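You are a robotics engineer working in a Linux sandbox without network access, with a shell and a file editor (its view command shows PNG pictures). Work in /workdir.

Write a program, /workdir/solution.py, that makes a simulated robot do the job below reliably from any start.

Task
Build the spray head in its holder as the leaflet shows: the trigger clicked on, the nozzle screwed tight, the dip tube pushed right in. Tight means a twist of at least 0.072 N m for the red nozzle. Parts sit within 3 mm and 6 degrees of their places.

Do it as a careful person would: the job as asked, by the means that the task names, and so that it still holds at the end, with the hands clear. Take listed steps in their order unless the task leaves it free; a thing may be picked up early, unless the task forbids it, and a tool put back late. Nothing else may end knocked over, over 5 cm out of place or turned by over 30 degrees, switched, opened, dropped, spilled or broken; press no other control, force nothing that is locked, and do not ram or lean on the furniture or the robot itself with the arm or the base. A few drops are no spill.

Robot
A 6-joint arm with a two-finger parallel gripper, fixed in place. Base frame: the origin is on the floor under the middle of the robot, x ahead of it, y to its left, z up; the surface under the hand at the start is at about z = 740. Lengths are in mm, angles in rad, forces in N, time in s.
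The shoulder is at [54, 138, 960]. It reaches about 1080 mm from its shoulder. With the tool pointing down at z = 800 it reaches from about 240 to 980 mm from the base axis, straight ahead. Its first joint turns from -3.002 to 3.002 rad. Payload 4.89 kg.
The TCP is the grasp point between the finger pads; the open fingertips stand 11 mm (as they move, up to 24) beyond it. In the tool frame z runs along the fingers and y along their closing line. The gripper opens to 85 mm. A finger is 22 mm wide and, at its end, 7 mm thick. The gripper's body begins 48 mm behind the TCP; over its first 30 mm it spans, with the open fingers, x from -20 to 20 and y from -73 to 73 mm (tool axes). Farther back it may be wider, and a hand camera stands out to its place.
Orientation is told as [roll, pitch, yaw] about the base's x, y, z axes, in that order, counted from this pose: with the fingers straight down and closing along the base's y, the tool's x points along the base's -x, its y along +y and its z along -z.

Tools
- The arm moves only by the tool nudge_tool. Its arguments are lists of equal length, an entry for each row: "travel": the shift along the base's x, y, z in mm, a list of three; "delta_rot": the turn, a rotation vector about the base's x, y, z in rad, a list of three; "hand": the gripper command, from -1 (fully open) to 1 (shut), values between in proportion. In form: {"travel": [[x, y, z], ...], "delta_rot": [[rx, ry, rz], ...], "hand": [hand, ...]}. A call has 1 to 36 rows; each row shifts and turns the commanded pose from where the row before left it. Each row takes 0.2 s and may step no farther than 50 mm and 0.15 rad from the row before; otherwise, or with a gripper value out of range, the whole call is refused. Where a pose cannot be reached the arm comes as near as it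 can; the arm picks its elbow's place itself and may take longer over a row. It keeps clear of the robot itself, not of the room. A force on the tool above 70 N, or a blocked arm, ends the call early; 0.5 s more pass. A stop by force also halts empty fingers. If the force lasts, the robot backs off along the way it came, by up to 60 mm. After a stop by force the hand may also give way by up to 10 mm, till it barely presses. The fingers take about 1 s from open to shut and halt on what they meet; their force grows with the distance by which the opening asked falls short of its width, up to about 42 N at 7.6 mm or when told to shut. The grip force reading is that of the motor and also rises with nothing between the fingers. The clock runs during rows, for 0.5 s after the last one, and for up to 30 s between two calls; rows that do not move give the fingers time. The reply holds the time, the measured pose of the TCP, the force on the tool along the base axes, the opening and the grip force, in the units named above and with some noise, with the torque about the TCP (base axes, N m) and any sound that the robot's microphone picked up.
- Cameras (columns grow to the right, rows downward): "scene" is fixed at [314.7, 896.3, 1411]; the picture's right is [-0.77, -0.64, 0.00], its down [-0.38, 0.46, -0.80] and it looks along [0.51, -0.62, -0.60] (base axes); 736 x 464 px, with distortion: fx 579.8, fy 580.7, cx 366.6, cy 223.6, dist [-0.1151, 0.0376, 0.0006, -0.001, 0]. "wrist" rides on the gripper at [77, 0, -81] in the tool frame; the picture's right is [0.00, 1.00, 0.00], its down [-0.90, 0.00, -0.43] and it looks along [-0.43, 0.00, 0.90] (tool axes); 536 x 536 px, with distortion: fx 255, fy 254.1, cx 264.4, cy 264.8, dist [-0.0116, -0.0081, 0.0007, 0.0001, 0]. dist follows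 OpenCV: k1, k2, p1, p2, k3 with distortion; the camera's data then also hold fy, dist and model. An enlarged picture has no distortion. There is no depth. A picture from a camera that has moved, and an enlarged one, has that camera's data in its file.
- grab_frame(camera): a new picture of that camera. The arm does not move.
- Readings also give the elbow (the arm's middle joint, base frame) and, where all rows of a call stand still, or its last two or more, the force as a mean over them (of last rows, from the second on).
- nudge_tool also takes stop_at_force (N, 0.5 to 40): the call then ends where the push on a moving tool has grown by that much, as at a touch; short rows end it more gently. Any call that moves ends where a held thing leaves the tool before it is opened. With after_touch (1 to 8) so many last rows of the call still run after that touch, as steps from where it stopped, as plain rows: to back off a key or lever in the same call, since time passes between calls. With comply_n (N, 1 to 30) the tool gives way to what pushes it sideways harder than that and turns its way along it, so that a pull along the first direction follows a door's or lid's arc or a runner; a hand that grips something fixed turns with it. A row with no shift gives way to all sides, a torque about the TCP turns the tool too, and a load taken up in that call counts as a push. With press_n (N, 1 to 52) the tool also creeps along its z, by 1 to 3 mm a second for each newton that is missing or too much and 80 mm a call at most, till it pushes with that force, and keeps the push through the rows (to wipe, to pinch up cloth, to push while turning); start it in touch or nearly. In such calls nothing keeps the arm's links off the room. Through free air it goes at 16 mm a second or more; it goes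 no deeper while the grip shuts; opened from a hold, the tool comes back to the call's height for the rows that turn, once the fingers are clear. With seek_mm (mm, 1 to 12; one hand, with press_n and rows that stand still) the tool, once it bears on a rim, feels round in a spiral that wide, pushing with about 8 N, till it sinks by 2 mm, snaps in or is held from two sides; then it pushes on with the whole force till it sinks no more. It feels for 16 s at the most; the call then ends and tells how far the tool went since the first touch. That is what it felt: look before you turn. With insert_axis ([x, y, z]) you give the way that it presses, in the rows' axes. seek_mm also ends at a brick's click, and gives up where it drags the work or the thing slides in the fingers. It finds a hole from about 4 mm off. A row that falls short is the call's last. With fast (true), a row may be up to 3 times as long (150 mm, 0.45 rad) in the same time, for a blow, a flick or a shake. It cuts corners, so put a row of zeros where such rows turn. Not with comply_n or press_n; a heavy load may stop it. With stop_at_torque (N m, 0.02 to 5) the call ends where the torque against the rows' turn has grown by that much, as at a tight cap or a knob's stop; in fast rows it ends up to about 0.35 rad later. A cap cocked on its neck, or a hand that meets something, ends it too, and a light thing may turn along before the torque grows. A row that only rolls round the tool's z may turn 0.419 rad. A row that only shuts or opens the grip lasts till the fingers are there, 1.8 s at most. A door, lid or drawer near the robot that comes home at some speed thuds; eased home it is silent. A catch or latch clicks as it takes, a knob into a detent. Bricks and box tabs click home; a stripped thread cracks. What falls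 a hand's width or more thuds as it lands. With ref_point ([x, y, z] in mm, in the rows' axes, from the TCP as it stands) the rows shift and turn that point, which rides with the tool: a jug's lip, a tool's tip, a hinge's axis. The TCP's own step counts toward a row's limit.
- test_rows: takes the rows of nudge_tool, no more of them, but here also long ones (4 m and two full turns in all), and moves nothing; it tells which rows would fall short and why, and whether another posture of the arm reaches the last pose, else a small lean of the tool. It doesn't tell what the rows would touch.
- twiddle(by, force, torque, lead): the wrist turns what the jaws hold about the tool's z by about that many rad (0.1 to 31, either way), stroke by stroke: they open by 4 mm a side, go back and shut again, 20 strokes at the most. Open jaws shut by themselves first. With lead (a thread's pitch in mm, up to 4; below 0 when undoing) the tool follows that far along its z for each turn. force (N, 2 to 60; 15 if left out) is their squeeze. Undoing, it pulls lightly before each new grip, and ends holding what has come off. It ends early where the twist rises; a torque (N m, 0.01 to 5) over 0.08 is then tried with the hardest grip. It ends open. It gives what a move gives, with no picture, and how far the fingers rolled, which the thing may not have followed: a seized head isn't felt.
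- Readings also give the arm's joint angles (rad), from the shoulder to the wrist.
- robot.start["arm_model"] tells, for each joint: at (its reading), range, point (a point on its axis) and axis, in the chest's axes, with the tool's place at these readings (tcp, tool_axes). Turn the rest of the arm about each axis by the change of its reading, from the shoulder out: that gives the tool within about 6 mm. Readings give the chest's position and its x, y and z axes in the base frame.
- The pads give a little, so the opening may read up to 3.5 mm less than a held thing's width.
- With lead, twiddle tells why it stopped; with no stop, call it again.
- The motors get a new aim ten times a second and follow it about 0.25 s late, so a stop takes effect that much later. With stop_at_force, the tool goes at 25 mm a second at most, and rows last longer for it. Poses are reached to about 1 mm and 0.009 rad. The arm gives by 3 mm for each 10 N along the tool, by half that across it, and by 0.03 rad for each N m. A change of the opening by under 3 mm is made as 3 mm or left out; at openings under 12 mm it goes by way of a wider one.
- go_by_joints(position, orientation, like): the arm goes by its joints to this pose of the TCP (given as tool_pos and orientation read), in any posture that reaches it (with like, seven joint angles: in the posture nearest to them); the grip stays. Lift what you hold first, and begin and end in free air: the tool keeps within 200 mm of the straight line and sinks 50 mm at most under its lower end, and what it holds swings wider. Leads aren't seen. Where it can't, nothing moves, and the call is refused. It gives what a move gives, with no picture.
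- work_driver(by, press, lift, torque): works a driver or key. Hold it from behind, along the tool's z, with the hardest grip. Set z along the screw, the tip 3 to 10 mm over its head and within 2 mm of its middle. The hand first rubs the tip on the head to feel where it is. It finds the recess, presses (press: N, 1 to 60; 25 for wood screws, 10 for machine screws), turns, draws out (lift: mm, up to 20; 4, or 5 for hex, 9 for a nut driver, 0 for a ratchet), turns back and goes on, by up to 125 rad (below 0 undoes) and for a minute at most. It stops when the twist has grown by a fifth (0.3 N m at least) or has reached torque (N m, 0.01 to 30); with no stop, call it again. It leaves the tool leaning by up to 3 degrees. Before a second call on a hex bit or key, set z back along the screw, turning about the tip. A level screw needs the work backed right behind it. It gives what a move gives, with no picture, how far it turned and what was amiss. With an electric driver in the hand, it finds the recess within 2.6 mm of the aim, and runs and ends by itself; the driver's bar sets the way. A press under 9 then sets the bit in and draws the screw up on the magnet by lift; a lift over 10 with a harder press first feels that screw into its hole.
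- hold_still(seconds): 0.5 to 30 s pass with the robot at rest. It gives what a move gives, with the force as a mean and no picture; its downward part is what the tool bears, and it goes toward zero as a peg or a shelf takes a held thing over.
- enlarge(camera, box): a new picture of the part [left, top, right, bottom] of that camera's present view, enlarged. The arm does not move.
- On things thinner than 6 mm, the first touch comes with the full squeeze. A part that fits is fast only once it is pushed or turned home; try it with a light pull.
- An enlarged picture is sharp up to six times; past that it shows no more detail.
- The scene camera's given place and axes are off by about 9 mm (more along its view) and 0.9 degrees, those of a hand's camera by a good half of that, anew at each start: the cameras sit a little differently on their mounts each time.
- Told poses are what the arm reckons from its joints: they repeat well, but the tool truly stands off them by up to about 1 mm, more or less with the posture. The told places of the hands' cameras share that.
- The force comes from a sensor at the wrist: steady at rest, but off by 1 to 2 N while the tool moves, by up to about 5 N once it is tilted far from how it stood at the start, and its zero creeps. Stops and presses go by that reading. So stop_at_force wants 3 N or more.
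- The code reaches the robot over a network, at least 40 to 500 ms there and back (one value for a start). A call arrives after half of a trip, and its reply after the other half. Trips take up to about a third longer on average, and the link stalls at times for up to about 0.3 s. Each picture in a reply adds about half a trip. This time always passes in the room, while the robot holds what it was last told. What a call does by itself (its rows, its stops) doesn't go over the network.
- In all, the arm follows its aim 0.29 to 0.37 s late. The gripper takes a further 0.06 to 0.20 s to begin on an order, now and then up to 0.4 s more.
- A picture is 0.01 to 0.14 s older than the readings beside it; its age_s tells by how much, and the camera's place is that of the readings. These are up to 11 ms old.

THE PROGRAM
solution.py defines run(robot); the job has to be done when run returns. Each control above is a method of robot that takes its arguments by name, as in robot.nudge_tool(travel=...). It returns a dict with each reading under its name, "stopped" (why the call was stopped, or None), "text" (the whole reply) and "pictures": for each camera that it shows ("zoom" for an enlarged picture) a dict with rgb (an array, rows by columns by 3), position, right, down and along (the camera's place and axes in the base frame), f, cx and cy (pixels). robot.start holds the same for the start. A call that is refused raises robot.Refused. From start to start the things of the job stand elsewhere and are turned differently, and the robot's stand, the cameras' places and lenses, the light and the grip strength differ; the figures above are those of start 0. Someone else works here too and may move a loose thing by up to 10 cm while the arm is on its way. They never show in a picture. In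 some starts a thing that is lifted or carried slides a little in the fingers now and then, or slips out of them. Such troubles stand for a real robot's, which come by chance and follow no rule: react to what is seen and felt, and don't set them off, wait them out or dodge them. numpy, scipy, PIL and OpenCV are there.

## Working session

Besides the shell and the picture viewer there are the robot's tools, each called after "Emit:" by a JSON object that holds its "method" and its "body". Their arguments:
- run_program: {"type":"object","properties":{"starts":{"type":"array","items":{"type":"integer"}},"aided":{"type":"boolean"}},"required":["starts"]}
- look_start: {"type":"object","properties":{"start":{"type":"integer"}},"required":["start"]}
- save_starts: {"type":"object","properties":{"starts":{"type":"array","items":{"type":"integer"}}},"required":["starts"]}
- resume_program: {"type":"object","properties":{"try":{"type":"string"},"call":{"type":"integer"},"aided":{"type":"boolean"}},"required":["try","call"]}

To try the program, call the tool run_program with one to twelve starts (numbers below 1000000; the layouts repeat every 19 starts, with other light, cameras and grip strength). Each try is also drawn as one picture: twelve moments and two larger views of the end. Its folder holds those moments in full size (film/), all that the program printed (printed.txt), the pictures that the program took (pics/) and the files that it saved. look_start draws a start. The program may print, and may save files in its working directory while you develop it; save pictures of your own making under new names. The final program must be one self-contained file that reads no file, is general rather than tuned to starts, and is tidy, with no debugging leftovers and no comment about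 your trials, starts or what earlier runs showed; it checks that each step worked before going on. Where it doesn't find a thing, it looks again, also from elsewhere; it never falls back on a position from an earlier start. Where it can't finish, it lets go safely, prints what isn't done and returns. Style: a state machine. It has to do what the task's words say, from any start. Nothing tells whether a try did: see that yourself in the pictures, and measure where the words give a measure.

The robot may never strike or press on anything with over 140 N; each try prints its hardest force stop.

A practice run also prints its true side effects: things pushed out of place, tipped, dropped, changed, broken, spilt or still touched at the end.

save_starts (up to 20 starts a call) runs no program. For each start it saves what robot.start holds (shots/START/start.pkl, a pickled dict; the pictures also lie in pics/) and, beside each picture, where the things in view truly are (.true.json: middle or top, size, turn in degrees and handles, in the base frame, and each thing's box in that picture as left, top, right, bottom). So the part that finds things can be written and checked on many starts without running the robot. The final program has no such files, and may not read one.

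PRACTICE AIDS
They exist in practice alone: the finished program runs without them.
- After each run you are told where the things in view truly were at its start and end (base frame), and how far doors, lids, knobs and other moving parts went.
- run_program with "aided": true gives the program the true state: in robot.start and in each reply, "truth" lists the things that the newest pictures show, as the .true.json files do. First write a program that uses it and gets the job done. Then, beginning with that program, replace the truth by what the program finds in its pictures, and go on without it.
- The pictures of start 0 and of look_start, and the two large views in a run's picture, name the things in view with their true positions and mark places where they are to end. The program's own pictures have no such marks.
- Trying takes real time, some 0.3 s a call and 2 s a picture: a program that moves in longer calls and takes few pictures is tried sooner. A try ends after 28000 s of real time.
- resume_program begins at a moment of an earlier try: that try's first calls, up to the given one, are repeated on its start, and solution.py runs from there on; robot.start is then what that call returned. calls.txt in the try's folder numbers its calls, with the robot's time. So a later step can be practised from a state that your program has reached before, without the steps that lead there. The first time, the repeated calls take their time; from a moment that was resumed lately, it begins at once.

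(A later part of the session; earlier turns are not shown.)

Emit:
{"method": "run_program", "body": {"starts": [70,71,72,73,74,75,76,77,83,84], "aided": true}}

```text
start 70: the program ran to its end; ended at 665 s after 369 calls; force stops 0; side effects: none; picture: runs/027_start70/film.png
truly, at the start (base frame, mm): spray head holder middle [576.0, 338.0, 772.0], turned -95.0 degrees; pump body middle [638.0, 666.0, 785.0], turned 0.0 degrees; steel spring middle [482.0, 95.0, 756.0], turned 60.0 degrees; blue piston middle [652.0, 267.0, 761.0], turned -104.0 degrees; orange swirl pin middle [530.0, 149.0, 759.0], turned -135.0 degrees; white dip tube middle [443.0, 327.0, 753.0], turned -79.0 degrees; green trigger middle [506.0, 594.0, 757.0], turned 129.0 degrees; red nozzle middle [637.0, 95.0, 760.0], turned 48.0 degrees; blue work board middle [570.0, 370.0, 755.0], turned -90.0 degrees
truly, at the end (base frame, mm): spray head holder middle [577.0, 339.0, 772.0], turned -95.0 degrees; pump body middle [582.0, 391.0, 809.0], turned -94.0 degrees; blue piston middle [582.0, 392.0, 819.0], turned -26.0 degrees; white dip tube middle [573.0, 290.0, 789.0], turned -95.0 degrees; green trigger middle [581.0, 383.0, 834.0], turned -94.0 degrees; red nozzle middle [584.0, 416.0, 844.0], turned 55.0 degrees; blue work board middle [570.0, 370.0, 755.0], turned -90.0 degrees; leaflet middle [845.0, 457.0, 873.0], turned -89.0 degrees
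setback: the part has left the fingers
setback: the part has left the fingers
setback: the part has left the fingers
done: the spray head is built

start 71: the program ran to its end; ended at 1253 s after 647 calls; force stops 0; side effects: none; picture: runs/027_start71/film.png
truly, at the start (base frame, mm): spray head holder middle [672.0, 399.0, 772.0], turned -60.0 degrees; pump body middle [829.0, 559.0, 785.0], turned -37.0 degrees; steel spring middle [863.0, 92.0, 747.0], turned -85.0 degrees; blue piston middle [872.0, 341.0, 747.0], turned 95.0 degrees; orange swirl pin middle [616.0, 140.0, 759.0], turned 170.0 degrees; white dip tube middle [614.0, 251.0, 753.0], turned -2.0 degrees; green trigger middle [641.0, 584.0, 757.0], turned 150.0 degrees; red nozzle middle [821.0, 98.0, 760.0], turned -132.0 degrees
truly, at the end (base frame, mm): spray head holder middle [672.0, 399.0, 772.0], turned -60.0 degrees; pump body middle [646.0, 445.0, 809.0], turned -60.0 degrees; blue piston middle [646.0, 446.0, 819.0], turned 167.0 degrees; white dip tube middle [697.0, 358.0, 789.0], turned -60.0 degrees; green trigger middle [650.0, 438.0, 834.0], turned -60.0 degrees; red nozzle middle [633.0, 466.0, 844.0], turned -133.0 degrees; blue work board middle [720.0, 370.0, 755.0], turned -90.0 degrees; leaflet middle [1034.0, 412.0, 873.0], turned -100.0 degrees
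setback: the part has left the fingers
setback: the part has left the fingers
setback: the part has left the fingers
setback: the spring has moved
setback: the part has left the fingers
setback: the part has left the fingers
done: the spray head is built

start 72: the program ran to its end; ended at 1087 s after 616 calls; force stops 0; side effects: none; picture: runs/027_start72/film.png
truly, at the start (base frame, mm): spray head holder middle [638.0, 353.0, 772.0], turned -91.0 degrees; pump body middle [715.0, 501.0, 785.0], turned 173.0 degrees; steel spring middle [505.0, 106.0, 756.0], turned -100.0 degrees; blue piston middle [723.0, 231.0, 761.0], turned -24.0 degrees; orange swirl pin middle [491.0, 301.0, 759.0], turned 6.0 degrees; white dip tube middle [475.0, 204.0, 750.0], turned 76.0 degrees; green trigger middle [549.0, 557.0, 757.0], turned -165.0 degrees; red nozzle middle [738.0, 107.0, 760.0], turned 74.0 degrees
truly, at the end (base frame, mm): spray head holder middle [639.0, 354.0, 772.0], turned -91.0 degrees; pump body middle [640.0, 407.0, 809.0], turned -91.0 degrees; blue piston middle [640.0, 408.0, 819.0], turned 71.0 degrees; white dip tube middle [639.0, 306.0, 789.0], turned -91.0 degrees; green trigger middle [640.0, 399.0, 834.0], turned -91.0 degrees; red nozzle middle [640.0, 432.0, 844.0], turned 75.0 degrees; blue work board middle [619.0, 354.0, 755.0], turned -91.0 degrees; leaflet middle [907.0, 302.0, 873.0], turned -100.0 degrees
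setback: the part has left the fingers
setback: the body is not in its place
setback: the part has left the fingers
setback: the part has left the fingers
setback: the part has left the fingers
setback: the nozzle is not where it was
setback: the part has left the fingers
setback: the part has left the fingers
done: the spray head is built

start 73: the program ran to its end; ended at 1180 s after 591 calls; force stops 0; side effects: none; picture: runs/027_start73/film.png
truly, at the start (base frame, mm): spray head holder middle [628.0, 261.0, 772.0], turned 38.0 degrees; pump body middle [643.0, 516.0, 785.0], turned 120.0 degrees; steel spring middle [769.0, 16.0, 746.0], turned -95.0 degrees; blue piston middle [493.0, 187.0, 761.0], turned 160.0 degrees; orange swirl pin middle [627.0, 109.0, 759.0], turned -138.0 degrees; white dip tube middle [495.0, 72.0, 754.0], turned 98.0 degrees; green trigger middle [536.0, 436.0, 757.0], turned 6.0 degrees; red nozzle middle [715.0, 10.0, 760.0], turned -1.0 degrees; blue work board middle [623.0, 256.0, 755.0], turned -93.0 degrees
truly, at the end (base frame, mm): spray head holder middle [628.0, 261.0, 772.0], turned 38.0 degrees; pump body middle [587.0, 228.0, 809.0], turned 38.0 degrees; blue piston middle [586.0, 227.0, 819.0], turned -174.0 degrees; white dip tube middle [667.0, 290.0, 789.0], turned 38.0 degrees; green trigger middle [593.0, 233.0, 834.0], turned 38.0 degrees; red nozzle middle [567.0, 213.0, 844.0], turned 0.0 degrees; blue work board middle [623.0, 256.0, 755.0], turned -93.0 degrees; leaflet middle [924.0, 257.0, 873.0], turned -96.0 degrees
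setback: the part has left the fingers
setback: the spring is not in its place
setback: the part has left the fingers
setback: the part has left the fingers
setback: the part has left the fingers
done: the spray head is built

start 74: the program ran to its end; ended at 1182 s after 577 calls; force stops 0; side effects: none; picture: runs/027_start74/film.png
truly, at the start (base frame, mm): spray head holder middle [740.0, 370.0, 772.0], turned -90.0 degrees; pump body middle [810.0, 650.0, 785.0], turned 76.0 degrees; steel spring middle [867.0, 322.0, 747.0], turned 105.0 degrees; blue piston middle [701.0, 168.0, 761.0], turned -13.0 degrees; orange swirl pin middle [645.0, 224.0, 759.0], turned 41.0 degrees; white dip tube middle [568.0, 195.0, 745.0], turned -91.0 degrees; green trigger middle [682.0, 533.0, 757.0], turned 65.0 degrees; red nozzle middle [841.0, 126.0, 760.0], turned -147.0 degrees
truly, at the end (base frame, mm): spray head holder middle [741.0, 371.0, 772.0], turned -90.0 degrees; pump body middle [741.0, 423.0, 809.0], turned -90.0 degrees; blue piston middle [741.0, 424.0, 819.0], turned 57.0 degrees; white dip tube middle [741.0, 322.0, 789.0], turned -90.0 degrees; green trigger middle [741.0, 415.0, 834.0], turned -90.0 degrees; red nozzle middle [741.0, 448.0, 844.0], turned -145.0 degrees; blue work board middle [720.0, 370.0, 755.0], turned -90.0 degrees; leaflet middle [1010.0, 340.0, 873.0], turned -96.0 degrees
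setback: the body does not go in
setback: the part has left the fingers
setback: the part has left the fingers
setback: the part has left the fingers
done: the spray head is built

start 75: the program ran to its end; ended at 904 s after 460 calls; force stops 0; side effects: none; picture: runs/027_start75/film.png
truly, at the start (base frame, mm): spray head holder middle [657.0, 324.0, 772.0], turned 85.0 degrees; pump body middle [732.0, 589.0, 785.0], turned -26.0 degrees; steel spring middle [550.0, 69.0, 756.0], turned -13.0 degrees; blue piston middle [460.0, 176.0, 747.0], turned -88.0 degrees; orange swirl pin middle [489.0, 237.0, 759.0], turned -39.0 degrees; white dip tube middle [537.0, 118.0, 754.0], turned 13.0 degrees; green trigger middle [537.0, 445.0, 757.0], turned -58.0 degrees; red nozzle middle [734.0, 77.0, 760.0], turned 145.0 degrees; blue work board middle [620.0, 320.0, 755.0], turned -90.0 degrees
truly, at the end (base frame, mm): spray head holder middle [657.0, 323.0, 772.0], turned 85.0 degrees; pump body middle [652.0, 271.0, 809.0], turned 85.0 degrees; blue piston middle [653.0, 270.0, 819.0], turned -29.0 degrees; white dip tube middle [660.0, 372.0, 789.0], turned 85.0 degrees; green trigger middle [653.0, 278.0, 834.0], turned 85.0 degrees; red nozzle middle [650.0, 246.0, 844.0], turned 133.0 degrees; leaflet middle [878.0, 270.0, 873.0], turned -89.0 degrees; blue work board middle [620.0, 320.0, 755.0], turned -90.0 degrees
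setback: the part has left the fingers
setback: the part has left the fingers
setback: the nozzle has moved
setback: the part has left the fingers
done: the spray head is built

start 76: the program ran to its end; ended at 893 s after 393 calls; force stops 0; side effects: none; picture: runs/027_start76/film.png
truly, at the start (base frame, mm): spray head holder middle [768.0, 337.0, 772.0], turned 44.0 degrees; pump body middle [829.0, 519.0, 785.0], turned -112.0 degrees; steel spring middle [850.0, 79.0, 756.0], turned 36.0 degrees; blue piston middle [605.0, 269.0, 761.0], turned -31.0 degrees; orange swirl pin middle [779.0, 202.0, 759.0], turned 38.0 degrees; white dip tube middle [679.0, 194.0, 757.0], turned -170.0 degrees; green trigger middle [705.0, 527.0, 757.0], turned 171.0 degrees; red nozzle middle [810.0, 110.0, 760.0], turned -90.0 degrees; blue work board middle [720.0, 370.0, 755.0], turned -90.0 degrees
truly, at the end (base frame, mm): spray head holder middle [767.0, 337.0, 772.0], turned 44.0 degrees; pump body middle [730.0, 300.0, 809.0], turned 44.0 degrees; blue piston middle [729.0, 299.0, 819.0], turned -1.0 degrees; white dip tube middle [803.0, 370.0, 789.0], turned 44.0 degrees; green trigger middle [735.0, 305.0, 834.0], turned 44.0 degrees; red nozzle middle [712.0, 283.0, 844.0], turned -116.0 degrees; blue work board middle [720.0, 370.0, 755.0], turned -90.0 degrees; leaflet middle [997.0, 462.0, 873.0], turned -93.0 degrees
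setback: the part has left the fingers
setback: the part has left the fingers
done: the spray head is built

start 77: the program ran to its end; ended at 625 s after 383 calls; force stops 0; side effects: none; picture: runs/027_start77/film.png
truly, at the start (base frame, mm): spray head holder middle [586.0, 299.0, 772.0], turned 125.0 degrees; pump body middle [741.0, 481.0, 785.0], turned 73.0 degrees; steel spring middle [636.0, -9.0, 756.0], turned 131.0 degrees; blue piston middle [742.0, 185.0, 761.0], turned -160.0 degrees; orange swirl pin middle [672.0, 77.0, 759.0], turned -151.0 degrees; white dip tube middle [539.0, 62.0, 762.0], turned 46.0 degrees; green trigger middle [572.0, 468.0, 757.0], turned -12.0 degrees; red nozzle middle [743.0, 1.0, 760.0], turned -143.0 degrees
truly, at the end (base frame, mm): spray head holder middle [586.0, 299.0, 772.0], turned 125.0 degrees; pump body middle [616.0, 256.0, 809.0], turned 126.0 degrees; blue piston middle [742.0, 185.0, 761.0], turned -160.0 degrees; orange swirl pin middle [672.0, 77.0, 759.0], turned -151.0 degrees; white dip tube middle [540.0, 61.0, 762.0], turned 45.0 degrees; green trigger middle [572.0, 468.0, 757.0], turned -12.0 degrees; red nozzle middle [743.0, 1.0, 760.0], turned -143.0 degrees; blue work board middle [620.0, 270.0, 755.0], turned -90.0 degrees; leaflet middle [907.0, 234.0, 873.0], turned -84.0 degrees
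setback: the part has left the fingers
setback: what looked like the spring is something else
setback: what looked like the spring is something else
setback: what looked like the spring is something else
setback: what looked like the spring is something else
setback: what looked like the spring is something else
setback: what looked like the spring is something else
setback: what looked like the spring is something else
setback: what looked like the spring is something else
setback: what looked like the spring is something else
setback: what looked like the spring is something else
setback: what looked like the spring is something else
setback: what looked like the spring is something else
setback: what looked like the spring is something else
not done: spring, piston, trigger, pin, nozzle, tube

start 83: the program ran to its end; ended at 920 s after 429 calls; force stops 0; side effects: none; picture: runs/027_start83/film.png
truly, at the start (base frame, mm): spray head holder middle [790.0, 420.0, 772.0], turned -90.0 degrees; pump body middle [851.0, 687.0, 785.0], turned -99.0 degrees; steel spring middle [738.0, 162.0, 756.0], turned 31.0 degrees; blue piston middle [848.0, 198.0, 761.0], turned -54.0 degrees; orange swirl pin middle [861.0, 406.0, 759.0], turned 137.0 degrees; white dip tube middle [660.0, 188.0, 754.0], turned 106.0 degrees; green trigger middle [717.0, 644.0, 757.0], turned -55.0 degrees; red nozzle middle [841.0, 143.0, 760.0], turned 155.0 degrees
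truly, at the end (base frame, mm): spray head holder middle [790.0, 420.0, 772.0], turned -90.0 degrees; pump body middle [790.0, 473.0, 809.0], turned -90.0 degrees; blue piston middle [790.0, 474.0, 819.0], turned 28.0 degrees; white dip tube middle [790.0, 372.0, 789.0], turned -90.0 degrees; green trigger middle [790.0, 465.0, 834.0], turned -90.0 degrees; red nozzle middle [790.0, 498.0, 844.0], turned 144.0 degrees; blue work board middle [770.0, 420.0, 755.0], turned -90.0 degrees; leaflet middle [1068.0, 469.0, 873.0], turned -102.0 degrees
setback: the part has left the fingers
setback: the spring has moved
setback: the part has left the fingers
setback: the part has left the fingers
setback: the part has left the fingers
done: the spray head is built

start 84: the program ran to its end; ended at 1337 s after 567 calls; force stops 0; side effects: none; picture: runs/027_start84/film.png
truly, at the start (base frame, mm): spray head holder middle [699.0, 351.0, 772.0], turned -78.0 degrees; pump body middle [687.0, 553.0, 785.0], turned 6.0 degrees; steel spring middle [615.0, 41.0, 756.0], turned -123.0 degrees; blue piston middle [546.0, 182.0, 761.0], turned 37.0 degrees; orange swirl pin middle [725.0, 88.0, 759.0], turned 81.0 degrees; white dip tube middle [590.0, 138.0, 764.0], turned -90.0 degrees; green trigger middle [631.0, 500.0, 757.0], turned 5.0 degrees; red nozzle middle [834.0, 38.0, 750.0], turned -95.0 degrees; blue work board middle [670.0, 320.0, 755.0], turned -90.0 degrees
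truly, at the end (base frame, mm): spray head holder middle [699.0, 351.0, 772.0], turned -78.0 degrees; pump body middle [688.0, 403.0, 809.0], turned -78.0 degrees; blue piston middle [688.0, 404.0, 819.0], turned 123.0 degrees; white dip tube middle [708.0, 304.0, 789.0], turned -78.0 degrees; green trigger middle [689.0, 396.0, 834.0], turned -79.0 degrees; red nozzle middle [683.0, 427.0, 844.0], turned -48.0 degrees; blue work board middle [670.0, 320.0, 755.0], turned -90.0 degrees; leaflet middle [929.0, 315.0, 873.0], turned -91.0 degrees
setback: the part has left the fingers
setback: the part has left the fingers
setback: the nozzle has moved
setback: the part has left the fingers
done: the spray head is built
```

```bash
cd /workdir; awk '/HOOK dropped spring/{f=1} f' runs/027_start77/debug.txt | grep -v "STATE\|survey" | head -9 | cut -c1-230; awk '/STATE find spring/{f=1} !f' runs/027_start74/debug.txt | grep -v "examine\|stopped\|STATE\|scan\|survey" | cut -c1-180 | head -60; python3 - <<'E'
import glob,cv2,numpy as np
fs=sorted(glob.glob('/workdir/runs/027_start77/ov*_spring.jpg'))[1:4]
cv2.imwrite('/tmp/a.jpg',cv2.resize(np.vstack([cv2.imread(f) for f in fs]),None,fx=.6,fy=.6))
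E
```

```text
[117] HOOK dropped spring 0.39 [570.  104.7 909.8] 0.0 TRUE [78.0, 173.0, 52.0] yaw -165.0 tilt 90
[117] setback: the part has left the fingers
[121]   scan spring [] TRUE [78.0, 173.0, 52.0] yaw -165.0 tilt 90
[123]   scan spring [] TRUE [78.0, 173.0, 52.0] yaw -165.0 tilt 90
[125]   scan spring ['0.29+0.76@[622. 219.]', '0.29+0.73@[621. 219.]', '0.29+0.47@[629. 230.]', '0.29+0.60@[629. 229.]'] TRUE [78.0, 173.0, 52.0] yaw -165.0 tilt 90
[130]   examine ['-1577460067414837760.00(0.00/-0.9/-12)', '-1577460067414837760.00(0.00/0.7/6)', '-1577460067414837760.00(0.00/0.8/-2)', '-1577460067414837760.00(0.00/0.5/-13)', '-1577460067414837760.00(0.36/-0.2/4)', '-157746006
[130] study spring [] 0.0 [623.18 217.09 751.01] x->-42.1 z[ 0.213 -0.394 -0.894] middle [624.63 214.41 744.93] TRUE [78.0, 173.0, 52.0] yaw -165.0 tilt 90
[130] setback: what looked like the spring is something else
[143]   scan spring ['0.60+0.36@[574. 377.]', '0.60+0.38@[566. 371.]', '0.59+0.33@[572. 377.]', '0.53+0.58@[573. 378.]', '0.53+0.54@[573. 378.]'] TRUE [78.0, 173.0, 52.0] yaw -165.0 tilt 90
[4] calibration 0.933
[24] study holder [] 0.87 [740.88 369.76 748.7 ] x->-89.9 z[-0. -0.  1.] middle [740.88 369.76 771.6 ] TRUE [740.0, 370.0, 772.0] yaw -90.0 tilt 0
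[31] study body [] 0.822 [804.03 625.23 748.7 ] x->75.9 z[-0.  0.  1.] middle [810.12 649.48 784.7 ] TRUE [810.0, 650.0, 785.0] yaw 76.0 tilt 0
[31] plan True 12 5.427 33 [801.12 613.64 790.48] x->-104.1 z[ 0.093  0.369 -0.925] 4.764 [-11.95  -0.    41.78] x->180.0 z[ 0.38  -0.    -0.925]
[34] confirm body False 0.82 [0.25 2.08 0.  ] -0.001
[34] line up [0.21 2.09 0.  ] [-0. -0. -0.]
[36] confirm body False 0.83 [ 0.15 -0.35  0.  ] -0.001
[36] line up [ 0.14 -0.35  0.  ] [-0. -0. -0.]
[40] gripped 24.0 of 24 short 0.0 standoff 59 [ 1.1 -0.5  0.6] [0.01, 0.14, 0.04]
[42] in hand body 0.84 [-1.53  0.02 -0.  ] [-0.    0.   -0.01]
[42] in hand body 0.73 [-2.01 -0.29  5.13] [-0.01  0.17  0.  ]
[46] in hand body 0.74 [ 0.16  0.27 -0.  ] [-0.01 -0.   -0.01]
[46] in hand body 0.78 [0.78 0.52 0.99] [-0.01  0.04 -0.01]
[47] confirm holder False 0.84 [-0.15  0.95  0.  ] 0.001
[47] line up [-0.06  0.81 -0.18] [-0.04  0.   -0.02]
[52] insert -0.7 0 12.472 out 9.872 [-0.1 -0.4 -0.8]
[54] in hand body 0.76 [ 0.11  0.03 -0.  ] [-0. -0.  0.]
[54] in hand body 0.77 [0.03 0.02 0.23] [-0.    0.01  0.  ]
[58] insert -1.5 0 13.0 out 10.439 [ 0.2 -0.1  0.2]
[60] in hand body 0.69 [-1.01 -0.16 -0.  ] [0. 0. 0.]
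[60] in hand body 0.63 [-1.05 -0.26  2.93] [0.   0.07 0.  ]
[64] insert 0.1 0 13.5 out 10.755 [-0.2  0.1 -0.5]
[66] in hand body 0.73 [ 0.96 -0.1  -0.  ] [ 0.   -0.    0.01]
[66] in hand body 0.72 [ 0.64 -0.16  1.31] [-0.    0.04  0.01]
[70] insert -0.7 1 13.1 out 10.259 [-0.2  0.2 -0.8]
[72] in hand body 0.72 [-0.02 -0.12 -0.  ] [ 0. -0.  0.]
[72] in hand body 0.67 [-0.62 -0.01  0.87] [-0.    0.05 -0.  ]
[76] insert -0.7 -1 12.8 out 10.268 [-0.2  0.4 -0.1]
[78] in hand body 0.77 [-0.    0.18 -0.  ] [-0.  0. -0.]
[78] in hand body 0.78 [0.02 0.1  0.07] [-0.  0. -0.]
[82] insert 0.9 0 12.8 out 10.267 [ 0.  -0.1 -0.3]
[84] in hand body 0.77 [ 0.    0.14 -0.  ] [-0.  0. -0.]
[84] in hand body 0.71 [-0.47  0.17  0.08] [-0.01  0.03 -0.  ]
[88] insert -2.3 0 12.8 out 10.064 [-0.4  0.   1.2]
[90] in hand body 0.76 [ 0.01 -0.22 -0.  ] [ 0.   -0.    0.01]
[90] in hand body 0.77 [-0.   -0.24  0.16] [0.   0.01 0.01]
[90] setback: the body does not go in
[98] study holder [] 0.909 [740.91 369.82 748.7 ] x->-89.9 z[-0. -0.  1.] middle [740.91 369.82 771.6 ] TRUE [740.0, 370.0, 772.0] yaw -90.0 tilt 0
[99] in hand body 0.8 [ 0.04 -0.08 -0.  ] [-0. -0.  0.]
[99] in hand body 0.89 [ 0.07 -0.02 -1.35] [ 0.01 -0.03  0.  ]
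[102] in hand body 0.81 [ 0.36 -0.26 -0.  ] [0. 0. 0.]
[102] in hand body 0.86 [ 0.5  -0.31 -0.29] [ 0.   -0.    0.01]
[103] confirm holder False 0.85 [-0.37  0.23 -0.  ] 0.0
[103] line up [-0.31 -0.35 -0.02] [ 0.   -0.    0.01]
[108] insert -0.7 0 12.876 out 10.376 [-0.1 -0.3 -0.1]
[110] in hand body 0.83 [ 0.04 -0.1  -0.  ] [-0. -0.  0.]
[110] in hand body 0.8 [ 0.03  0.11 -0.06] [-0. -0. -0.]
[114] insert -1.5 0 12.7 out 10.223 [ 0.   0.2 -0.7]
[116] in hand body 0.84 [-0.    0.23 -0.  ] [-0.   -0.   -0.01]
[116] in hand body 0.8 [-0.06  0.38  0.2 ] [-0.01  0.01 -0.01]
[120] insert 0.1 0 2.8 out 0.334 [ 0.8 -2.4 -0.4]
[129] base 0.792 [ 0.73  0.21 -0.  ] -0.0
[129] AFTER body 0.85 0.732 [-0.17 -0.58] [1.16] 0.006 False TRUE [740.0, 423.0, 809.0] yaw -90.0 tilt 0 TRUE [740.0, 423.0, 809.0] yaw -90.0 tilt 0
```

View /tmp/a.jpg

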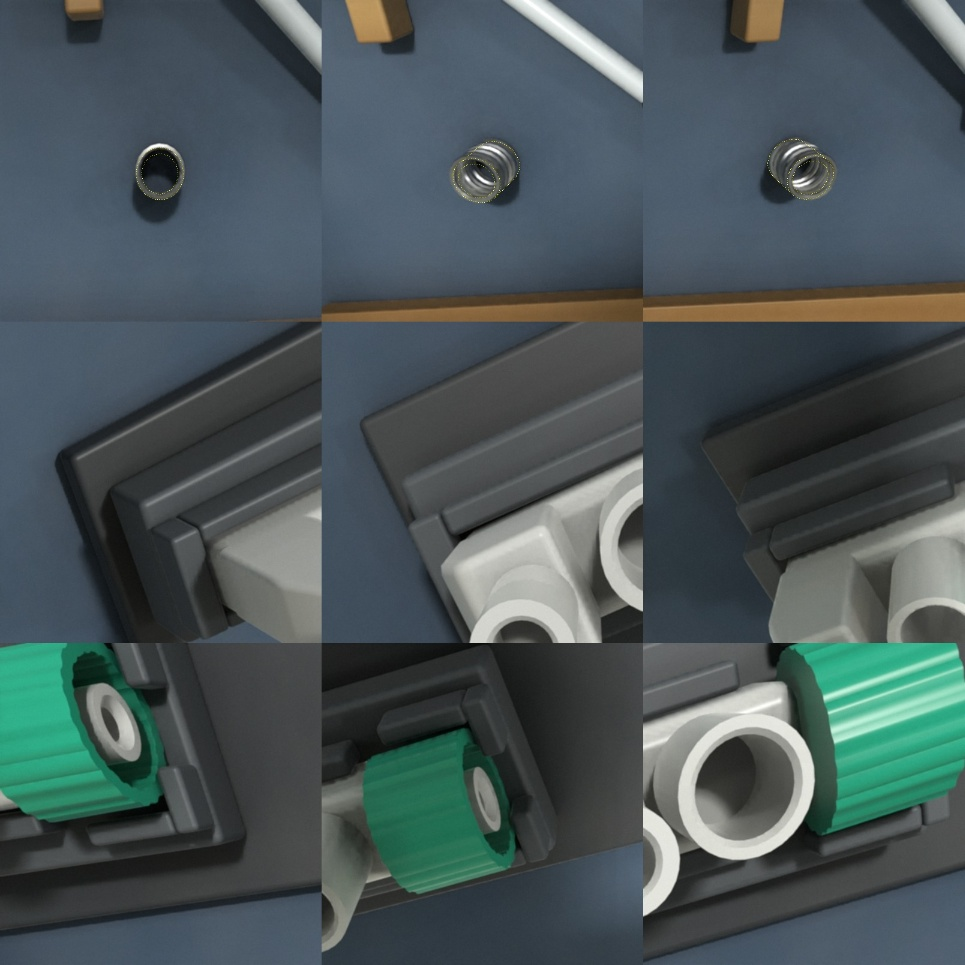

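```bash
cd /workdir; cat > /tmp/t6.py <<'E'
import pickle,glob,re,numpy as np
np.set_printoptions(precision=0,suppress=True,linewidth=250)
for d in sorted(glob.glob('/workdir/runs/024_start5[4579]')):
    L=pickle.load(open(d+'/log.pkl','rb'))
    for n,st,part in re.findall(r'\[(\d+)\] STATE (carry) (\w+)',open(d+'/debug.txt').read()):
        n=int(n)+1
        while L[n][0]!='nudge_tool': n+=1
        p0=np.array([x[2]['tool_pos'] for x in L[:n] if 'tool_pos' in x[2]][-1]); P=p0+np.cumsum(L[n][1]['travel'],0)
        r=np.linalg.norm(P[:,:2]-p0[:2],axis=1); k=np.argmax(r>2)
        print(d[-2:],part,'z0 %.0f'%p0[2],'leaves at %.0f'%P[max(k-1,0),2],'max %.0f end %.0f'%(P[:,2].max(),P[-1,2]),'dist %.0f'%r[-1],'rows',len(P))
E
python3 /tmp/t6.py
```

```text
54 body z0 818 leaves at 830 max 860 end 860 dist 296 rows 15
54 spring z0 805 leaves at 829 max 883 end 883 dist 123 rows 8
54 piston z0 812 leaves at 896 max 896 end 889 dist 103 rows 14
54 trigger z0 806 leaves at 842 max 908 end 908 dist 225 rows 13
54 pin z0 815 leaves at 827 max 919 end 919 dist 121 rows 7
54 nozzle z0 808 leaves at 820 max 919 end 919 dist 252 rows 10
54 tube z0 800 leaves at 884 max 884 end 875 dist 214 rows 34
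55 body z0 816 leaves at 864 max 864 end 858 dist 167 rows 36
55 spring z0 807 leaves at 819 max 883 end 883 dist 98 rows 12
55 piston z0 812 leaves at 824 max 888 end 888 dist 258 rows 13
55 trigger z0 807 leaves at 819 max 907 end 907 dist 90 rows 28
55 pin z0 814 leaves at 826 max 920 end 920 dist 166 rows 8
55 nozzle z0 808 leaves at 820 max 918 end 918 dist 337 rows 12
55 tube z0 799 leaves at 883 max 883 end 875 dist 140 rows 18
57 body z0 817 leaves at 865 max 865 end 859 dist 274 rows 35
57 spring z0 805 leaves at 817 max 882 end 882 dist 252 rows 10
57 piston z0 812 leaves at 896 max 896 end 889 dist 129 rows 14
57 trigger z0 805 leaves at 841 max 907 end 907 dist 238 rows 26
57 pin z0 814 leaves at 826 max 919 end 919 dist 106 rows 7
57 nozzle z0 808 leaves at 820 max 918 end 918 dist 200 rows 9
57 tube z0 800 leaves at 884 max 884 end 875 dist 122 rows 33
59 body z0 818 leaves at 830 max 860 end 860 dist 228 rows 14
59 spring z0 805 leaves at 889 max 889 end 882 dist 179 rows 20
59 piston z0 812 leaves at 896 max 896 end 889 dist 133 rows 21
59 trigger z0 804 leaves at 840 max 906 end 906 dist 252 rows 22
59 pin z0 815 leaves at 827 max 919 end 919 dist 196 rows 9
59 nozzle z0 807 leaves at 819 max 917 end 917 dist 238 rows 10
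59 tube z0 800 leaves at 896 max 896 end 875 dist 384 rows 22
```

```bash
cd /workdir; cat > dev/ins.py <<'E'
import sys,glob,re,collections
R=collections.defaultdict(list)
for d in sorted(sum([glob.glob(f'/workdir/runs/{a}*') for a in sys.argv[1:]],[])):
    part=None
    for l in open(d+'/debug.txt'):
        m=re.match(r'\[\d+\] STATE (\w+) (\w*)',l)
        if m:
            part=m[2]
            if m[1] in('insert','lay_tube'): R[part+(' lay' if m[1]=='lay_tube' else '')].append([d[-2:]])
        m=re.match(r'\[\d+\] insert (\S+) (\S+) (\S+) out (\S+)',l)
        if m: R[part][-1].append((float(m[1]),float(m[2]),round(float(m[4]),1)))
        m=re.match(r'\[\d+\] lay (\S+) (\S+)',l)
        if m: R[part+' lay'][-1].append((float(m[1]),0,round(float(m[2]),1)))
for p,v in R.items():
    print(p,'n',len(v),'first try',sum(len(x)==2 for x in v))
    for x in v:
        if len(x)>2: print('    ',x[0],len(x)-1,'outs',[y[2] for y in x[1:]],'last',x[-1][:2])
E
python3 dev/ins.py 024 025 026 027
```

```text
body n 23 first try 12
     52 3 outs [10.1, 10.9, 2.0] last (0.1, 0.0)
     55 6 outs [10.2, 10.1, 10.1, 10.3, 10.3, 0.5] last (0.9, 0.0)
     60 3 outs [10.1, 11.3, 1.2] last (0.1, 0.0)
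     62 3 outs [10.5, 10.8, 0.9] last (0.1, 0.0)
     70 3 outs [9.0, 10.1, 0.1] last (0.1, 0.0)
     71 3 outs [8.9, 9.9, 0.2] last (0.1, 0.0)
     72 6 outs [10.7, 11.3, 10.1, 11.4, 11.1, 1.1] last (0.9, 0.0)
     74 7 outs [9.9, 10.4, 10.8, 10.3, 10.3, 10.3, 10.1] last (-2.3, 0.0)
     74 3 outs [10.4, 10.2, 0.3] last (0.1, 0.0)
     75 3 outs [10.0, 10.1, 0.6] last (0.1, 0.0)
     77 3 outs [8.8, 9.6, 0.2] last (0.1, 0.0)
spring n 21 first try 21
piston n 23 first try 20
     60 9 outs [3.8, 4.0, 3.5, 2.8, 10.6, 4.4, 3.5, 3.3, 10.8] last (-1.8, -0.4)
     60 9 outs [3.6, 3.9, 3.2, 2.7, 10.2, 4.2, 3.6, 3.4, 10.8] last (-1.8, -0.4)
     73 4 outs [8.1, 7.8, 8.5, -1.7] last (1.0, 0.0)
trigger n 22 first try 15
     52 3 outs [12.2, 26.3, 1.8] last (0.0, -0.7)
     59 3 outs [12.2, 25.9, 1.3] last (0.0, -0.7)
     60 3 outs [12.0, 26.3, 2.5] last (0.0, -0.7)
     62 8 outs [4.5, 4.4, 26.1, 4.0, 4.8, 25.8, 24.9, 3.4] last (1.8, 0.4)
     74 3 outs [10.3, 10.1, 0.4] last (0.0, -0.7)
     76 2 outs [11.0, 0.3] last (0.0, 0.7)
     84 2 outs [11.8, 1.2] last (0.0, 0.7)
pin n 21 first try 21
nozzle n 21 first try 17
     60 7 outs [14.7, 14.7, 14.8, 14.5, 14.6, 14.5, 6.9] last (0.0, -1.4)
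     61 2 outs [11.9, 4.5] last (0.0, 0.7)
     76 2 outs [11.9, 4.3] last (0.0, 0.7)
     84 2 outs [12.1, 4.5] last (0.0, 0.7)
tube lay n 20 first try 19
     68 4 outs [1.5, 1.5, 1.4, 1.0] last (1.6, 0)
tube n 20 first try 20
```

```bash
cd /workdir && ls && wc -l src/*.py dev/*.py && ls runs | tail -5
```

```text
data
dev
mont.py
pics
runs
shots
solution.py
src
start0
   252 src/a_geom.py
   247 src/b_fit.py
   304 src/c_world.py
   159 src/d_arm.py
   249 src/e_plan.py
   526 src/f_job.py
    37 dev/base.py
    43 dev/cal0.py
    83 dev/dbg.py
    16 dev/ds.py
    19 dev/e1.py
    44 dev/e2.py
    36 dev/e3.py
    33 dev/e4.py
    15 dev/e5.py
     5 dev/ed.py
   134 dev/fit0.py
    22 dev/hook_drop.py
    17 dev/ins.py
    16 dev/ld.py
    38 dev/ld2.py
    12 dev/lg.py
    17 dev/m1.py
    13 dev/m2.py
    15 dev/m3.py
    43 dev/m4.py
    16 dev/m5.py
    27 dev/m6.py
    10 dev/mk.py
    20 dev/mkdata.py
     9 dev/ov.py
    23 dev/rec.py
    21 dev/rep.py
    16 dev/sh.py
    14 dev/show.py
    18 dev/slips.py
    17 dev/t_cal.py
    19 dev/t_carve.py
    36 dev/t_col.py
    37 dev/t_drop.py
    19 dev/t_hand.py
    42 dev/t_he.py
    21 dev/t_insp.py
    30 dev/t_insp2.py
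    17 dev/t_mem.py
    26 dev/t_mos.py
    34 dev/t_plan.py
    25 dev/t_rest.py
    22 dev/t_slide.py
    19 dev/t_spot.py
    21 dev/t_spot2.py
    10 dev/t_tube.py
    49 dev/x1.py
    13 dev/x2.py
    24 dev/x3.py
    17 dev/x4.py
    16 dev/x5.py
  3083 total
027_start75
027_start76
027_start77
027_start83
027_start84
```

```bash
cd /workdir && cat src/e_plan.py
```

```text
# ---------------------------------------------------------------- grasps and free room

# hand: its pose in the part's frame; fits: whether the part can be built in while held like this;
# flaw: how much less firm it is than a grip in the middle of the pads.
Grasp = namedtuple("Grasp", "hand width fits flaw")
Hold = namedtuple("Hold", "merit pose grasp opening")
SPINS = np.arange(24) * np.pi / 12

# Attitudes from which the trigger topples onto its belly.
TOPPLING = [turn(0.8, 0, 0) @ ON_BELLY, turn(-0.8, 0, 0) @ ON_BELLY, turn(0, 1.64, 0)]


def leaning(lean, spin=0.0):
    return turn(0, 0, spin) @ turn(0, -lean, 0)


def pinches(point, width, frame=UPRIGHT, depth=0.0, offsets=(0,), fits=False):
    """Grasps that come down a frame's z and close along its y, with the fingertips at a depth beyond a point.

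    There are two (the camera on either side) for each offset of the pads from that point.
    """
    hand = shift(*point) @ frame @ backed(hand_at((0, 0, 0)), tip_reach(width) - depth)
    return [Grasp(hand @ shift(offset, 0, 0) @ turn(0, 0, side), width, fits and not offset, 1.5 * bool(offset))
            for offset in offsets for side in (0, np.pi)]


def round_grasps(name, length, depth):
    """From above, slanted (to stand it up or lay it down), across and end to end. length: of its thick piece."""
    radius, _, height = SHAPES[name].corners.max(0)
    top, width = (0, 0, length - depth), 2 * radius
    slant, reach, aside = min(9.4, length - 8.8), min(radius - 1.6, 5), length / 2 + 3
    return (pinches(top, width, offsets=(0, 7.5, -7.5), fits=True)[::2]
            + pinches(top, width, leaning(0.35))
            + pinches((radius - 9.2, 0, slant), width, leaning(np.pi / 4))
            + pinches((radius - 9.2, 0, length - slant), width, leaning(3 * np.pi / 4))
            + pinches((0, 0, length / 2), width, leaning(np.pi / 2), reach, (0, aside, -aside))
            + pinches((0, 0, height / 2), height, leaning(np.pi / 2) @ turn(0, 0, np.pi / 2), reach, (0, 8, -8)))


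def possible(name, grasps):
    """Those grasps in which nothing but the pads touches the part."""
    return [grasp for grasp in grasps
            if box_gap(apply(inv(grasp.hand), SHAPES[name].skin), hand_boxes(grasp.width + 1, grasp.width + 6)) > 0]


GRASPS = {name: possible(name, sum(groups, [])) for name, groups in {
    "body": [pinches((-3, 0, 20), 24, leaning(lean), fits=abs(lean) < 0.4) for lean in np.arange(-8, 8) * 0.39]
    + [pinches((0, 0, z), 15, leaning(lean, spin), depth)
       for z, lean, depth in ((54, 0.4, 0), (54, 0.8, 0), (60, 1.57, 4), (62, 2.3, 5)) for spin in SPINS[::2]]
    + [pinches((53, 0, 16.5), 33, side @ leaning(lean), 5) for side in ON_SIDE + [UPRIGHT] for lean in (-0.6, 0, 0.6)],
    "spring": [round_grasps("spring", 13.6, 6)],
    "piston": [round_grasps("piston", 18, 4.5)],
    "trigger": [pinches((-8, 0, 4), 23.2, leaning(lean), fits=True) for lean in (0, 0.18, 0.367)]
    + [pinches((-8, 0, 6.6), 23.2, leaning(lean), 2) for lean in (-0.3, 0.9, 1.57, 2.9, 3.34, 3.8)]
    + [pinches((-7, 0, 5), 23.2, leaning(2.49))]
    + [pinches((x, 0, 14.8), 15, leaning(lean), 4) for x in (17, 27) for lean in (-0.2, 0.3, 0.8)]
    + [pinches((x, 0, z), 5.2, leaning(slope) @ side, -1.5)
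       for x, z, slope in ((17, 14.8, 0.01), (37.2, 17.4, 0.26)) for side in ON_SIDE],
    "pin": [round_grasps("pin", 20, 4.2)],
    "nozzle": [round_grasps("nozzle", 22, 13)],
    "tube": [pinches((0, 0, z), 6, leaning(np.pi / 2), 3, fits=40 < z < 65)
             for z in (49, 56, 63, 43, 25, 36, 76, 93, 110)],
}.items()}


def likenesses(name, pose):
    """The poses in which a part looks the same."""
    if not KINDS[name].is_round:
        return [pose]
    axis = pose[:3, 2]
    ends = [placed(pose[:3, 3], heading(axis), angle_between(axis, UP))]
    if name in ("spring", "pin"):
        ends.append(ends[0] @ shift(*2 * SHAPES[name].middle) @ turn(np.pi, 0, 0))
    return [end @ turn(0, 0, spin) for end in ends for spin in (SPINS if abs(axis[2]) > 0.5 else [0])]


def effort(hold, place):
    """Grows with the way and the turn from one hold to another."""
    change = split(place.pose @ place.grasp.hand) - split(hold.pose @ hold.grasp.hand)
    return norm(change[:3]) / 200 + 0.4 * abs(change[6])


class Space:
    """The free room between the known things, leaving out the one that is to be handled."""

    def __init__(self, world, without=None):
        self.world = world
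        points = np.concatenate([apply(pose, SHAPES[name].skin[::4 if name == "leaflet" else 1])
                                 for name, pose in world.poses.items() if name != without])
        self.points = points[points[:, 2] > world.ground(points) + 0.5]

    def over_ground(self, hand, boxes):
        corners = boxes[:, list(product((0, 1), (2, 3), (4, 5)))].reshape(-1, 3)
        corners = apply(hand, np.r_[corners, corners * (1, -1, 1)])
        return (corners[:, 2] - self.world.ground(corners, 2)).min()

    def gap(self, hand, boxes):
        """How near the hand and the wrist come to the things, up to 15 mm."""
        joints = posture(hand).joints
        tall = self.points[self.points[:, 2] > joints[:, 2].min() - 80]
        wrist = min(norm(tall[:, None] - joints, axis=2).min(initial=80), joints[:, 2].min() - BOARD_Z) - 65
        return min(box_gap(apply(inv(hand), self.points), boxes), wrist)

    def standoff(self, hand, opening):
        """How far the hand must back off along its axis to stand in free air, and be free to rise from there."""
        boxes = hand_boxes(0, opening)
        for distance in range(15, 100, 4):
            if all(self.gap(raised(backed(hand, distance), height), boxes) > 9 for height in (0, 20, 45)):
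                return distance
        return 100

    def best_hold(self, poses, grasp, least, sink):
        """The pose at which the hand has most room for this grasp and for coming and going, or None.

        least is the room that will do, and sink how far the fingertips may reach into the ground.
        """
        best = None
        for pose in poses:
            hand = pose @ grasp.hand
            if not (reachable(hand) and reachable(raised(hand, 30)) and reachable(backed(hand, 30))):
                continue
            arm, lean = posture(hand), angle_between(hand[:3, 2], -UP)
            snags = sum(norm((hand - snag)[:3, 3]) < 8 and norm((hand - snag)[:3, :3]) < 0.3 for snag in self.world.snags)
            ease = -grasp.flaw - 0.5 * abs(arm.roll) - 3 * lean - max(0, arm.stretch - 790) / 10 - 3 * snags
            ways = [backed(hand, distance) for distance in (0, 7, 16, 30, 55)]
            ways += [raised(hand, height) for height in (10, 25) if lean > 0.1]
            for spare in (9, 5.5):
                opening = max(grasp.width + spare, 13)
                boxes, room = hand_boxes(grasp.width, opening), min(spare, 7)
                enough = max(least, best.merit - ease if best else least)
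                if room < enough or self.over_ground(hand, boxes) < -sink:
                    continue
                for way in ways:
                    room = min(room, self.gap(way, boxes)) if room >= enough else room
                if room >= enough:
                    best = Hold(room + ease, pose, grasp, opening)
        return best

    def holds(self, poses, grasps, least=2.0, sink=0.3):
        """The holds that these grasps allow, the best first."""
        holds = [self.best_hold(poses, grasp, least, sink) for grasp in grasps]
        return sorted(filter(None, holds), key=lambda hold: -hold.merit)

    def route(self, start, goal, boxes):
        """Waypoints that go up, across and down, as low as is clear."""
        least = 35 if norm((goal - start)[:2, 3]) > 40 else 8
        reach = max(812, posture(start).stretch, posture(goal).stretch) + 1
        for level in np.arange(min(start[2, 3], goal[2, 3]), 1100, 12):
            ends = [raised(pose, max(0, level - pose[2, 3])) for pose in (start, goal)]
            for middle in ([], [self.detour(*ends)]):
                way = [ends[0]] + middle + [ends[1]]
                poses = [ends[0]] + [pose for a, b in zip(way, way[1:]) for pose in between(a, b, 15)]
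                if (all(posture(pose).stretch < reach and self.over_ground(pose, boxes) > least for pose in poses)
                        and all(self.gap(pose, boxes) > 9 for pose in poses)):
                    return [pose for pose, before in zip(way + [goal], [start] + way) if not np.allclose(pose, before)]
        raise Setback("there is no clear way")

    def detour(self, start, goal):
        """A pose half way, drawn toward the robot but not toward the table's edge."""
        poses = [start] + between(start, goal, 15)
        middle = poses[len(poses) // 2]
        room = np.clip(apply(inv(self.world.poses["board"]), middle[:3, 3])[0] + 70, 0, 90)
        return shift(*unit((SHOULDER - middle[:3, 3]) * (1, 1, 0)) * room) @ middle

    def viewpoint(self, point, height, back, left, boxes):
        """A hand pose from which the camera sees a point; it backs toward the robot as far as need be."""
        yaw = heading(point - SHOULDER) - 0.15
        for more, lean in product(range(0, 300, 15), (0, 0.15, 0.3, 0.45, 0.6)):
            hand = hand_at((0, 0, 0), yaw, lean)
            eye = apply(placed((*point[:2], BOARD_Z), yaw), (-back - more, left, height))
            hand[:3, 3] = eye - apply(hand, CAMERA_ON_HAND[:3, 3])
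            across, down, along = apply(inv(hand @ CAMERA_ON_HAND), point)
            if (-0.62 < down / along < 0.05 and abs(across) < 0.55 * along and reachable(hand)
                    and self.over_ground(hand, boxes) > 40 and self.gap(hand, boxes) > 14):
                return hand
        raise Setback("there is no place to look from")

    def resting_poses(self, name, stance, near):
        """Poses in which a part could rest on the board, with room round it and within easy reach."""
        things = cKDTree(self.points[self.points[:, 2] > BOARD_Z + 1, :2])
        grid = [(x, y, 0) for x in range(-90, 91, 15) for y in range(-260, 261, 15)]
        spots = apply(self.world.poses["board"], grid)
        merit = (np.minimum(things.query(spots[:, :2])[0], 75) - 0.08 * norm(spots - near, axis=1)
                 - 0.5 * (norm(spots[:, :2], axis=1) - 780).clip(0) - (self.world.beyond_board(spots) + 75).clip(0))
        chosen, poses = [], []
        for spot in spots[np.argsort(-merit)]:
            if len(chosen) < 4 and all(norm(spot - other) > 60 for other in chosen):
                chosen.append(spot)
        for spot, yaw in product(chosen, SPINS[:1] if KINDS[name].is_round and stance is UPRIGHT else SPINS[::2]):
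            pose = self.world.standing(name, turn(0, 0, yaw) @ stance, spot)
            points = apply(pose, SHAPES[name].skin[::5])
            if things.query(points[:, :2])[0].min() > 12 and self.world.beyond_board(points).max() < -10:
                poses.append(pose)
        return poses

    def releases(self, name, pose, grasp):
        """The holds at which this grasp can let a part go so that it comes to rest at a pose."""
        holds = self.holds(likenesses(name, pose), [grasp], sink=3.5)
        if holds or name != "trigger" or not np.allclose(pose[2, :3], ON_BELLY[2, :3]):
            return holds
        middle, yaw = apply(pose, SHAPES[name].middle), turn(0, 0, heading(pose[:3, 0]))
        tipped = [self.world.standing(name, yaw @ stance, middle) for stance in TOPPLING]
        return [hold._replace(merit=hold.merit - 3) for hold in self.holds(tipped, [grasp])]

    def regrasps(self, name, holds, wanted):
        """Pairs of a hold and a place to put the part down, which lead on to one of the wanted grasps.

        The search runs backward: first the stances that the wanted grasps can take it from, then those one further.
        """
        pending = [self.resting_poses(name, stance, self.world.middle(name)) for stance in KINDS[name].stances]
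        while holds and wanted and pending:
            rated = [sorted(((hold.merit, pose) for pose in poses for hold in self.holds(likenesses(name, pose), wanted)[:1]),
                            key=lambda entry: -entry[0]) for poses in pending]
            pending, pairs = [poses for poses, useful in zip(pending, rated) if not useful], []
            for hold in holds:
                if not pairs or hold.merit > pairs[0][0].merit - 2:
                    pairs += [(hold, place._replace(merit=place.merit + merit - effort(hold, place)))
                              for useful in rated for merit, pose in useful[:24]
                              for place in self.releases(name, pose, hold.grasp)]
            if pairs:
                return pairs
            wanted = [grasp for grasp in GRASPS[name]
                      if any(self.releases(name, pose, grasp) for useful in rated for _, pose in useful[:24:3])]
        return []

    def shove(self, name):
        """The first and the last pose of shut fingers that push a part out of a corner, or None."""
        world, shape, boxes = self.world, SHAPES[name], hand_boxes(0, 0)
        skin = apply(world.poses[name], shape.skin)
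        target = apply(world.poses[name], shape.ends[-1][0] if shape.ends else shape.middle)
        bottom, top = skin[:, 2].min(), skin[norm((skin - target)[:, :2], axis=1) < 11, 2].max()
        things = cKDTree(self.points[self.points[:, 2] > bottom + 2, :2])
        ways = np.array([(length * np.cos(a), length * np.sin(a), 0) for length in (14, 26) for a in SPINS])
        to_edge = world.beyond_board(target + ways) * np.sign(world.beyond_board(target))
        rooms = 2 / (1 / things.query((target + ways)[:, :2])[0].clip(1, 60) + 1 / to_edge.clip(1, 60))
        heights = [z for z in world.ground(target) + np.array((1.5, 4, 7, 10, 13.5)) if z < top - 0.3]
        for k, z in sorted(product(range(len(ways)), heights), key=lambda option: option[1] / 3 - rooms[option[0]]):
            for side in SPINS[::6]:
                hand = hand_at((*target[:2], z + tip_reach(0)), heading(ways[k]) + side)
                backs = [shift(*-distance * unit(ways[k])) @ hand for distance in range(8, 100, 2)]
                first = next((pose for pose in backs if box_gap(apply(inv(pose), skin), boxes) > 2), backs[-1])
                poses = [raised(first, height) for height in (40, 20, 8)]
                poses += [shift(*share * ways[k]) @ first for share in np.linspace(0, 1.15, 5)]
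                if all(reachable(pose) and self.over_ground(pose, boxes) > 1 and self.gap(pose, boxes) > 1.5
                       for pose in poses):
                    return first, poses[-1]
        return None
```

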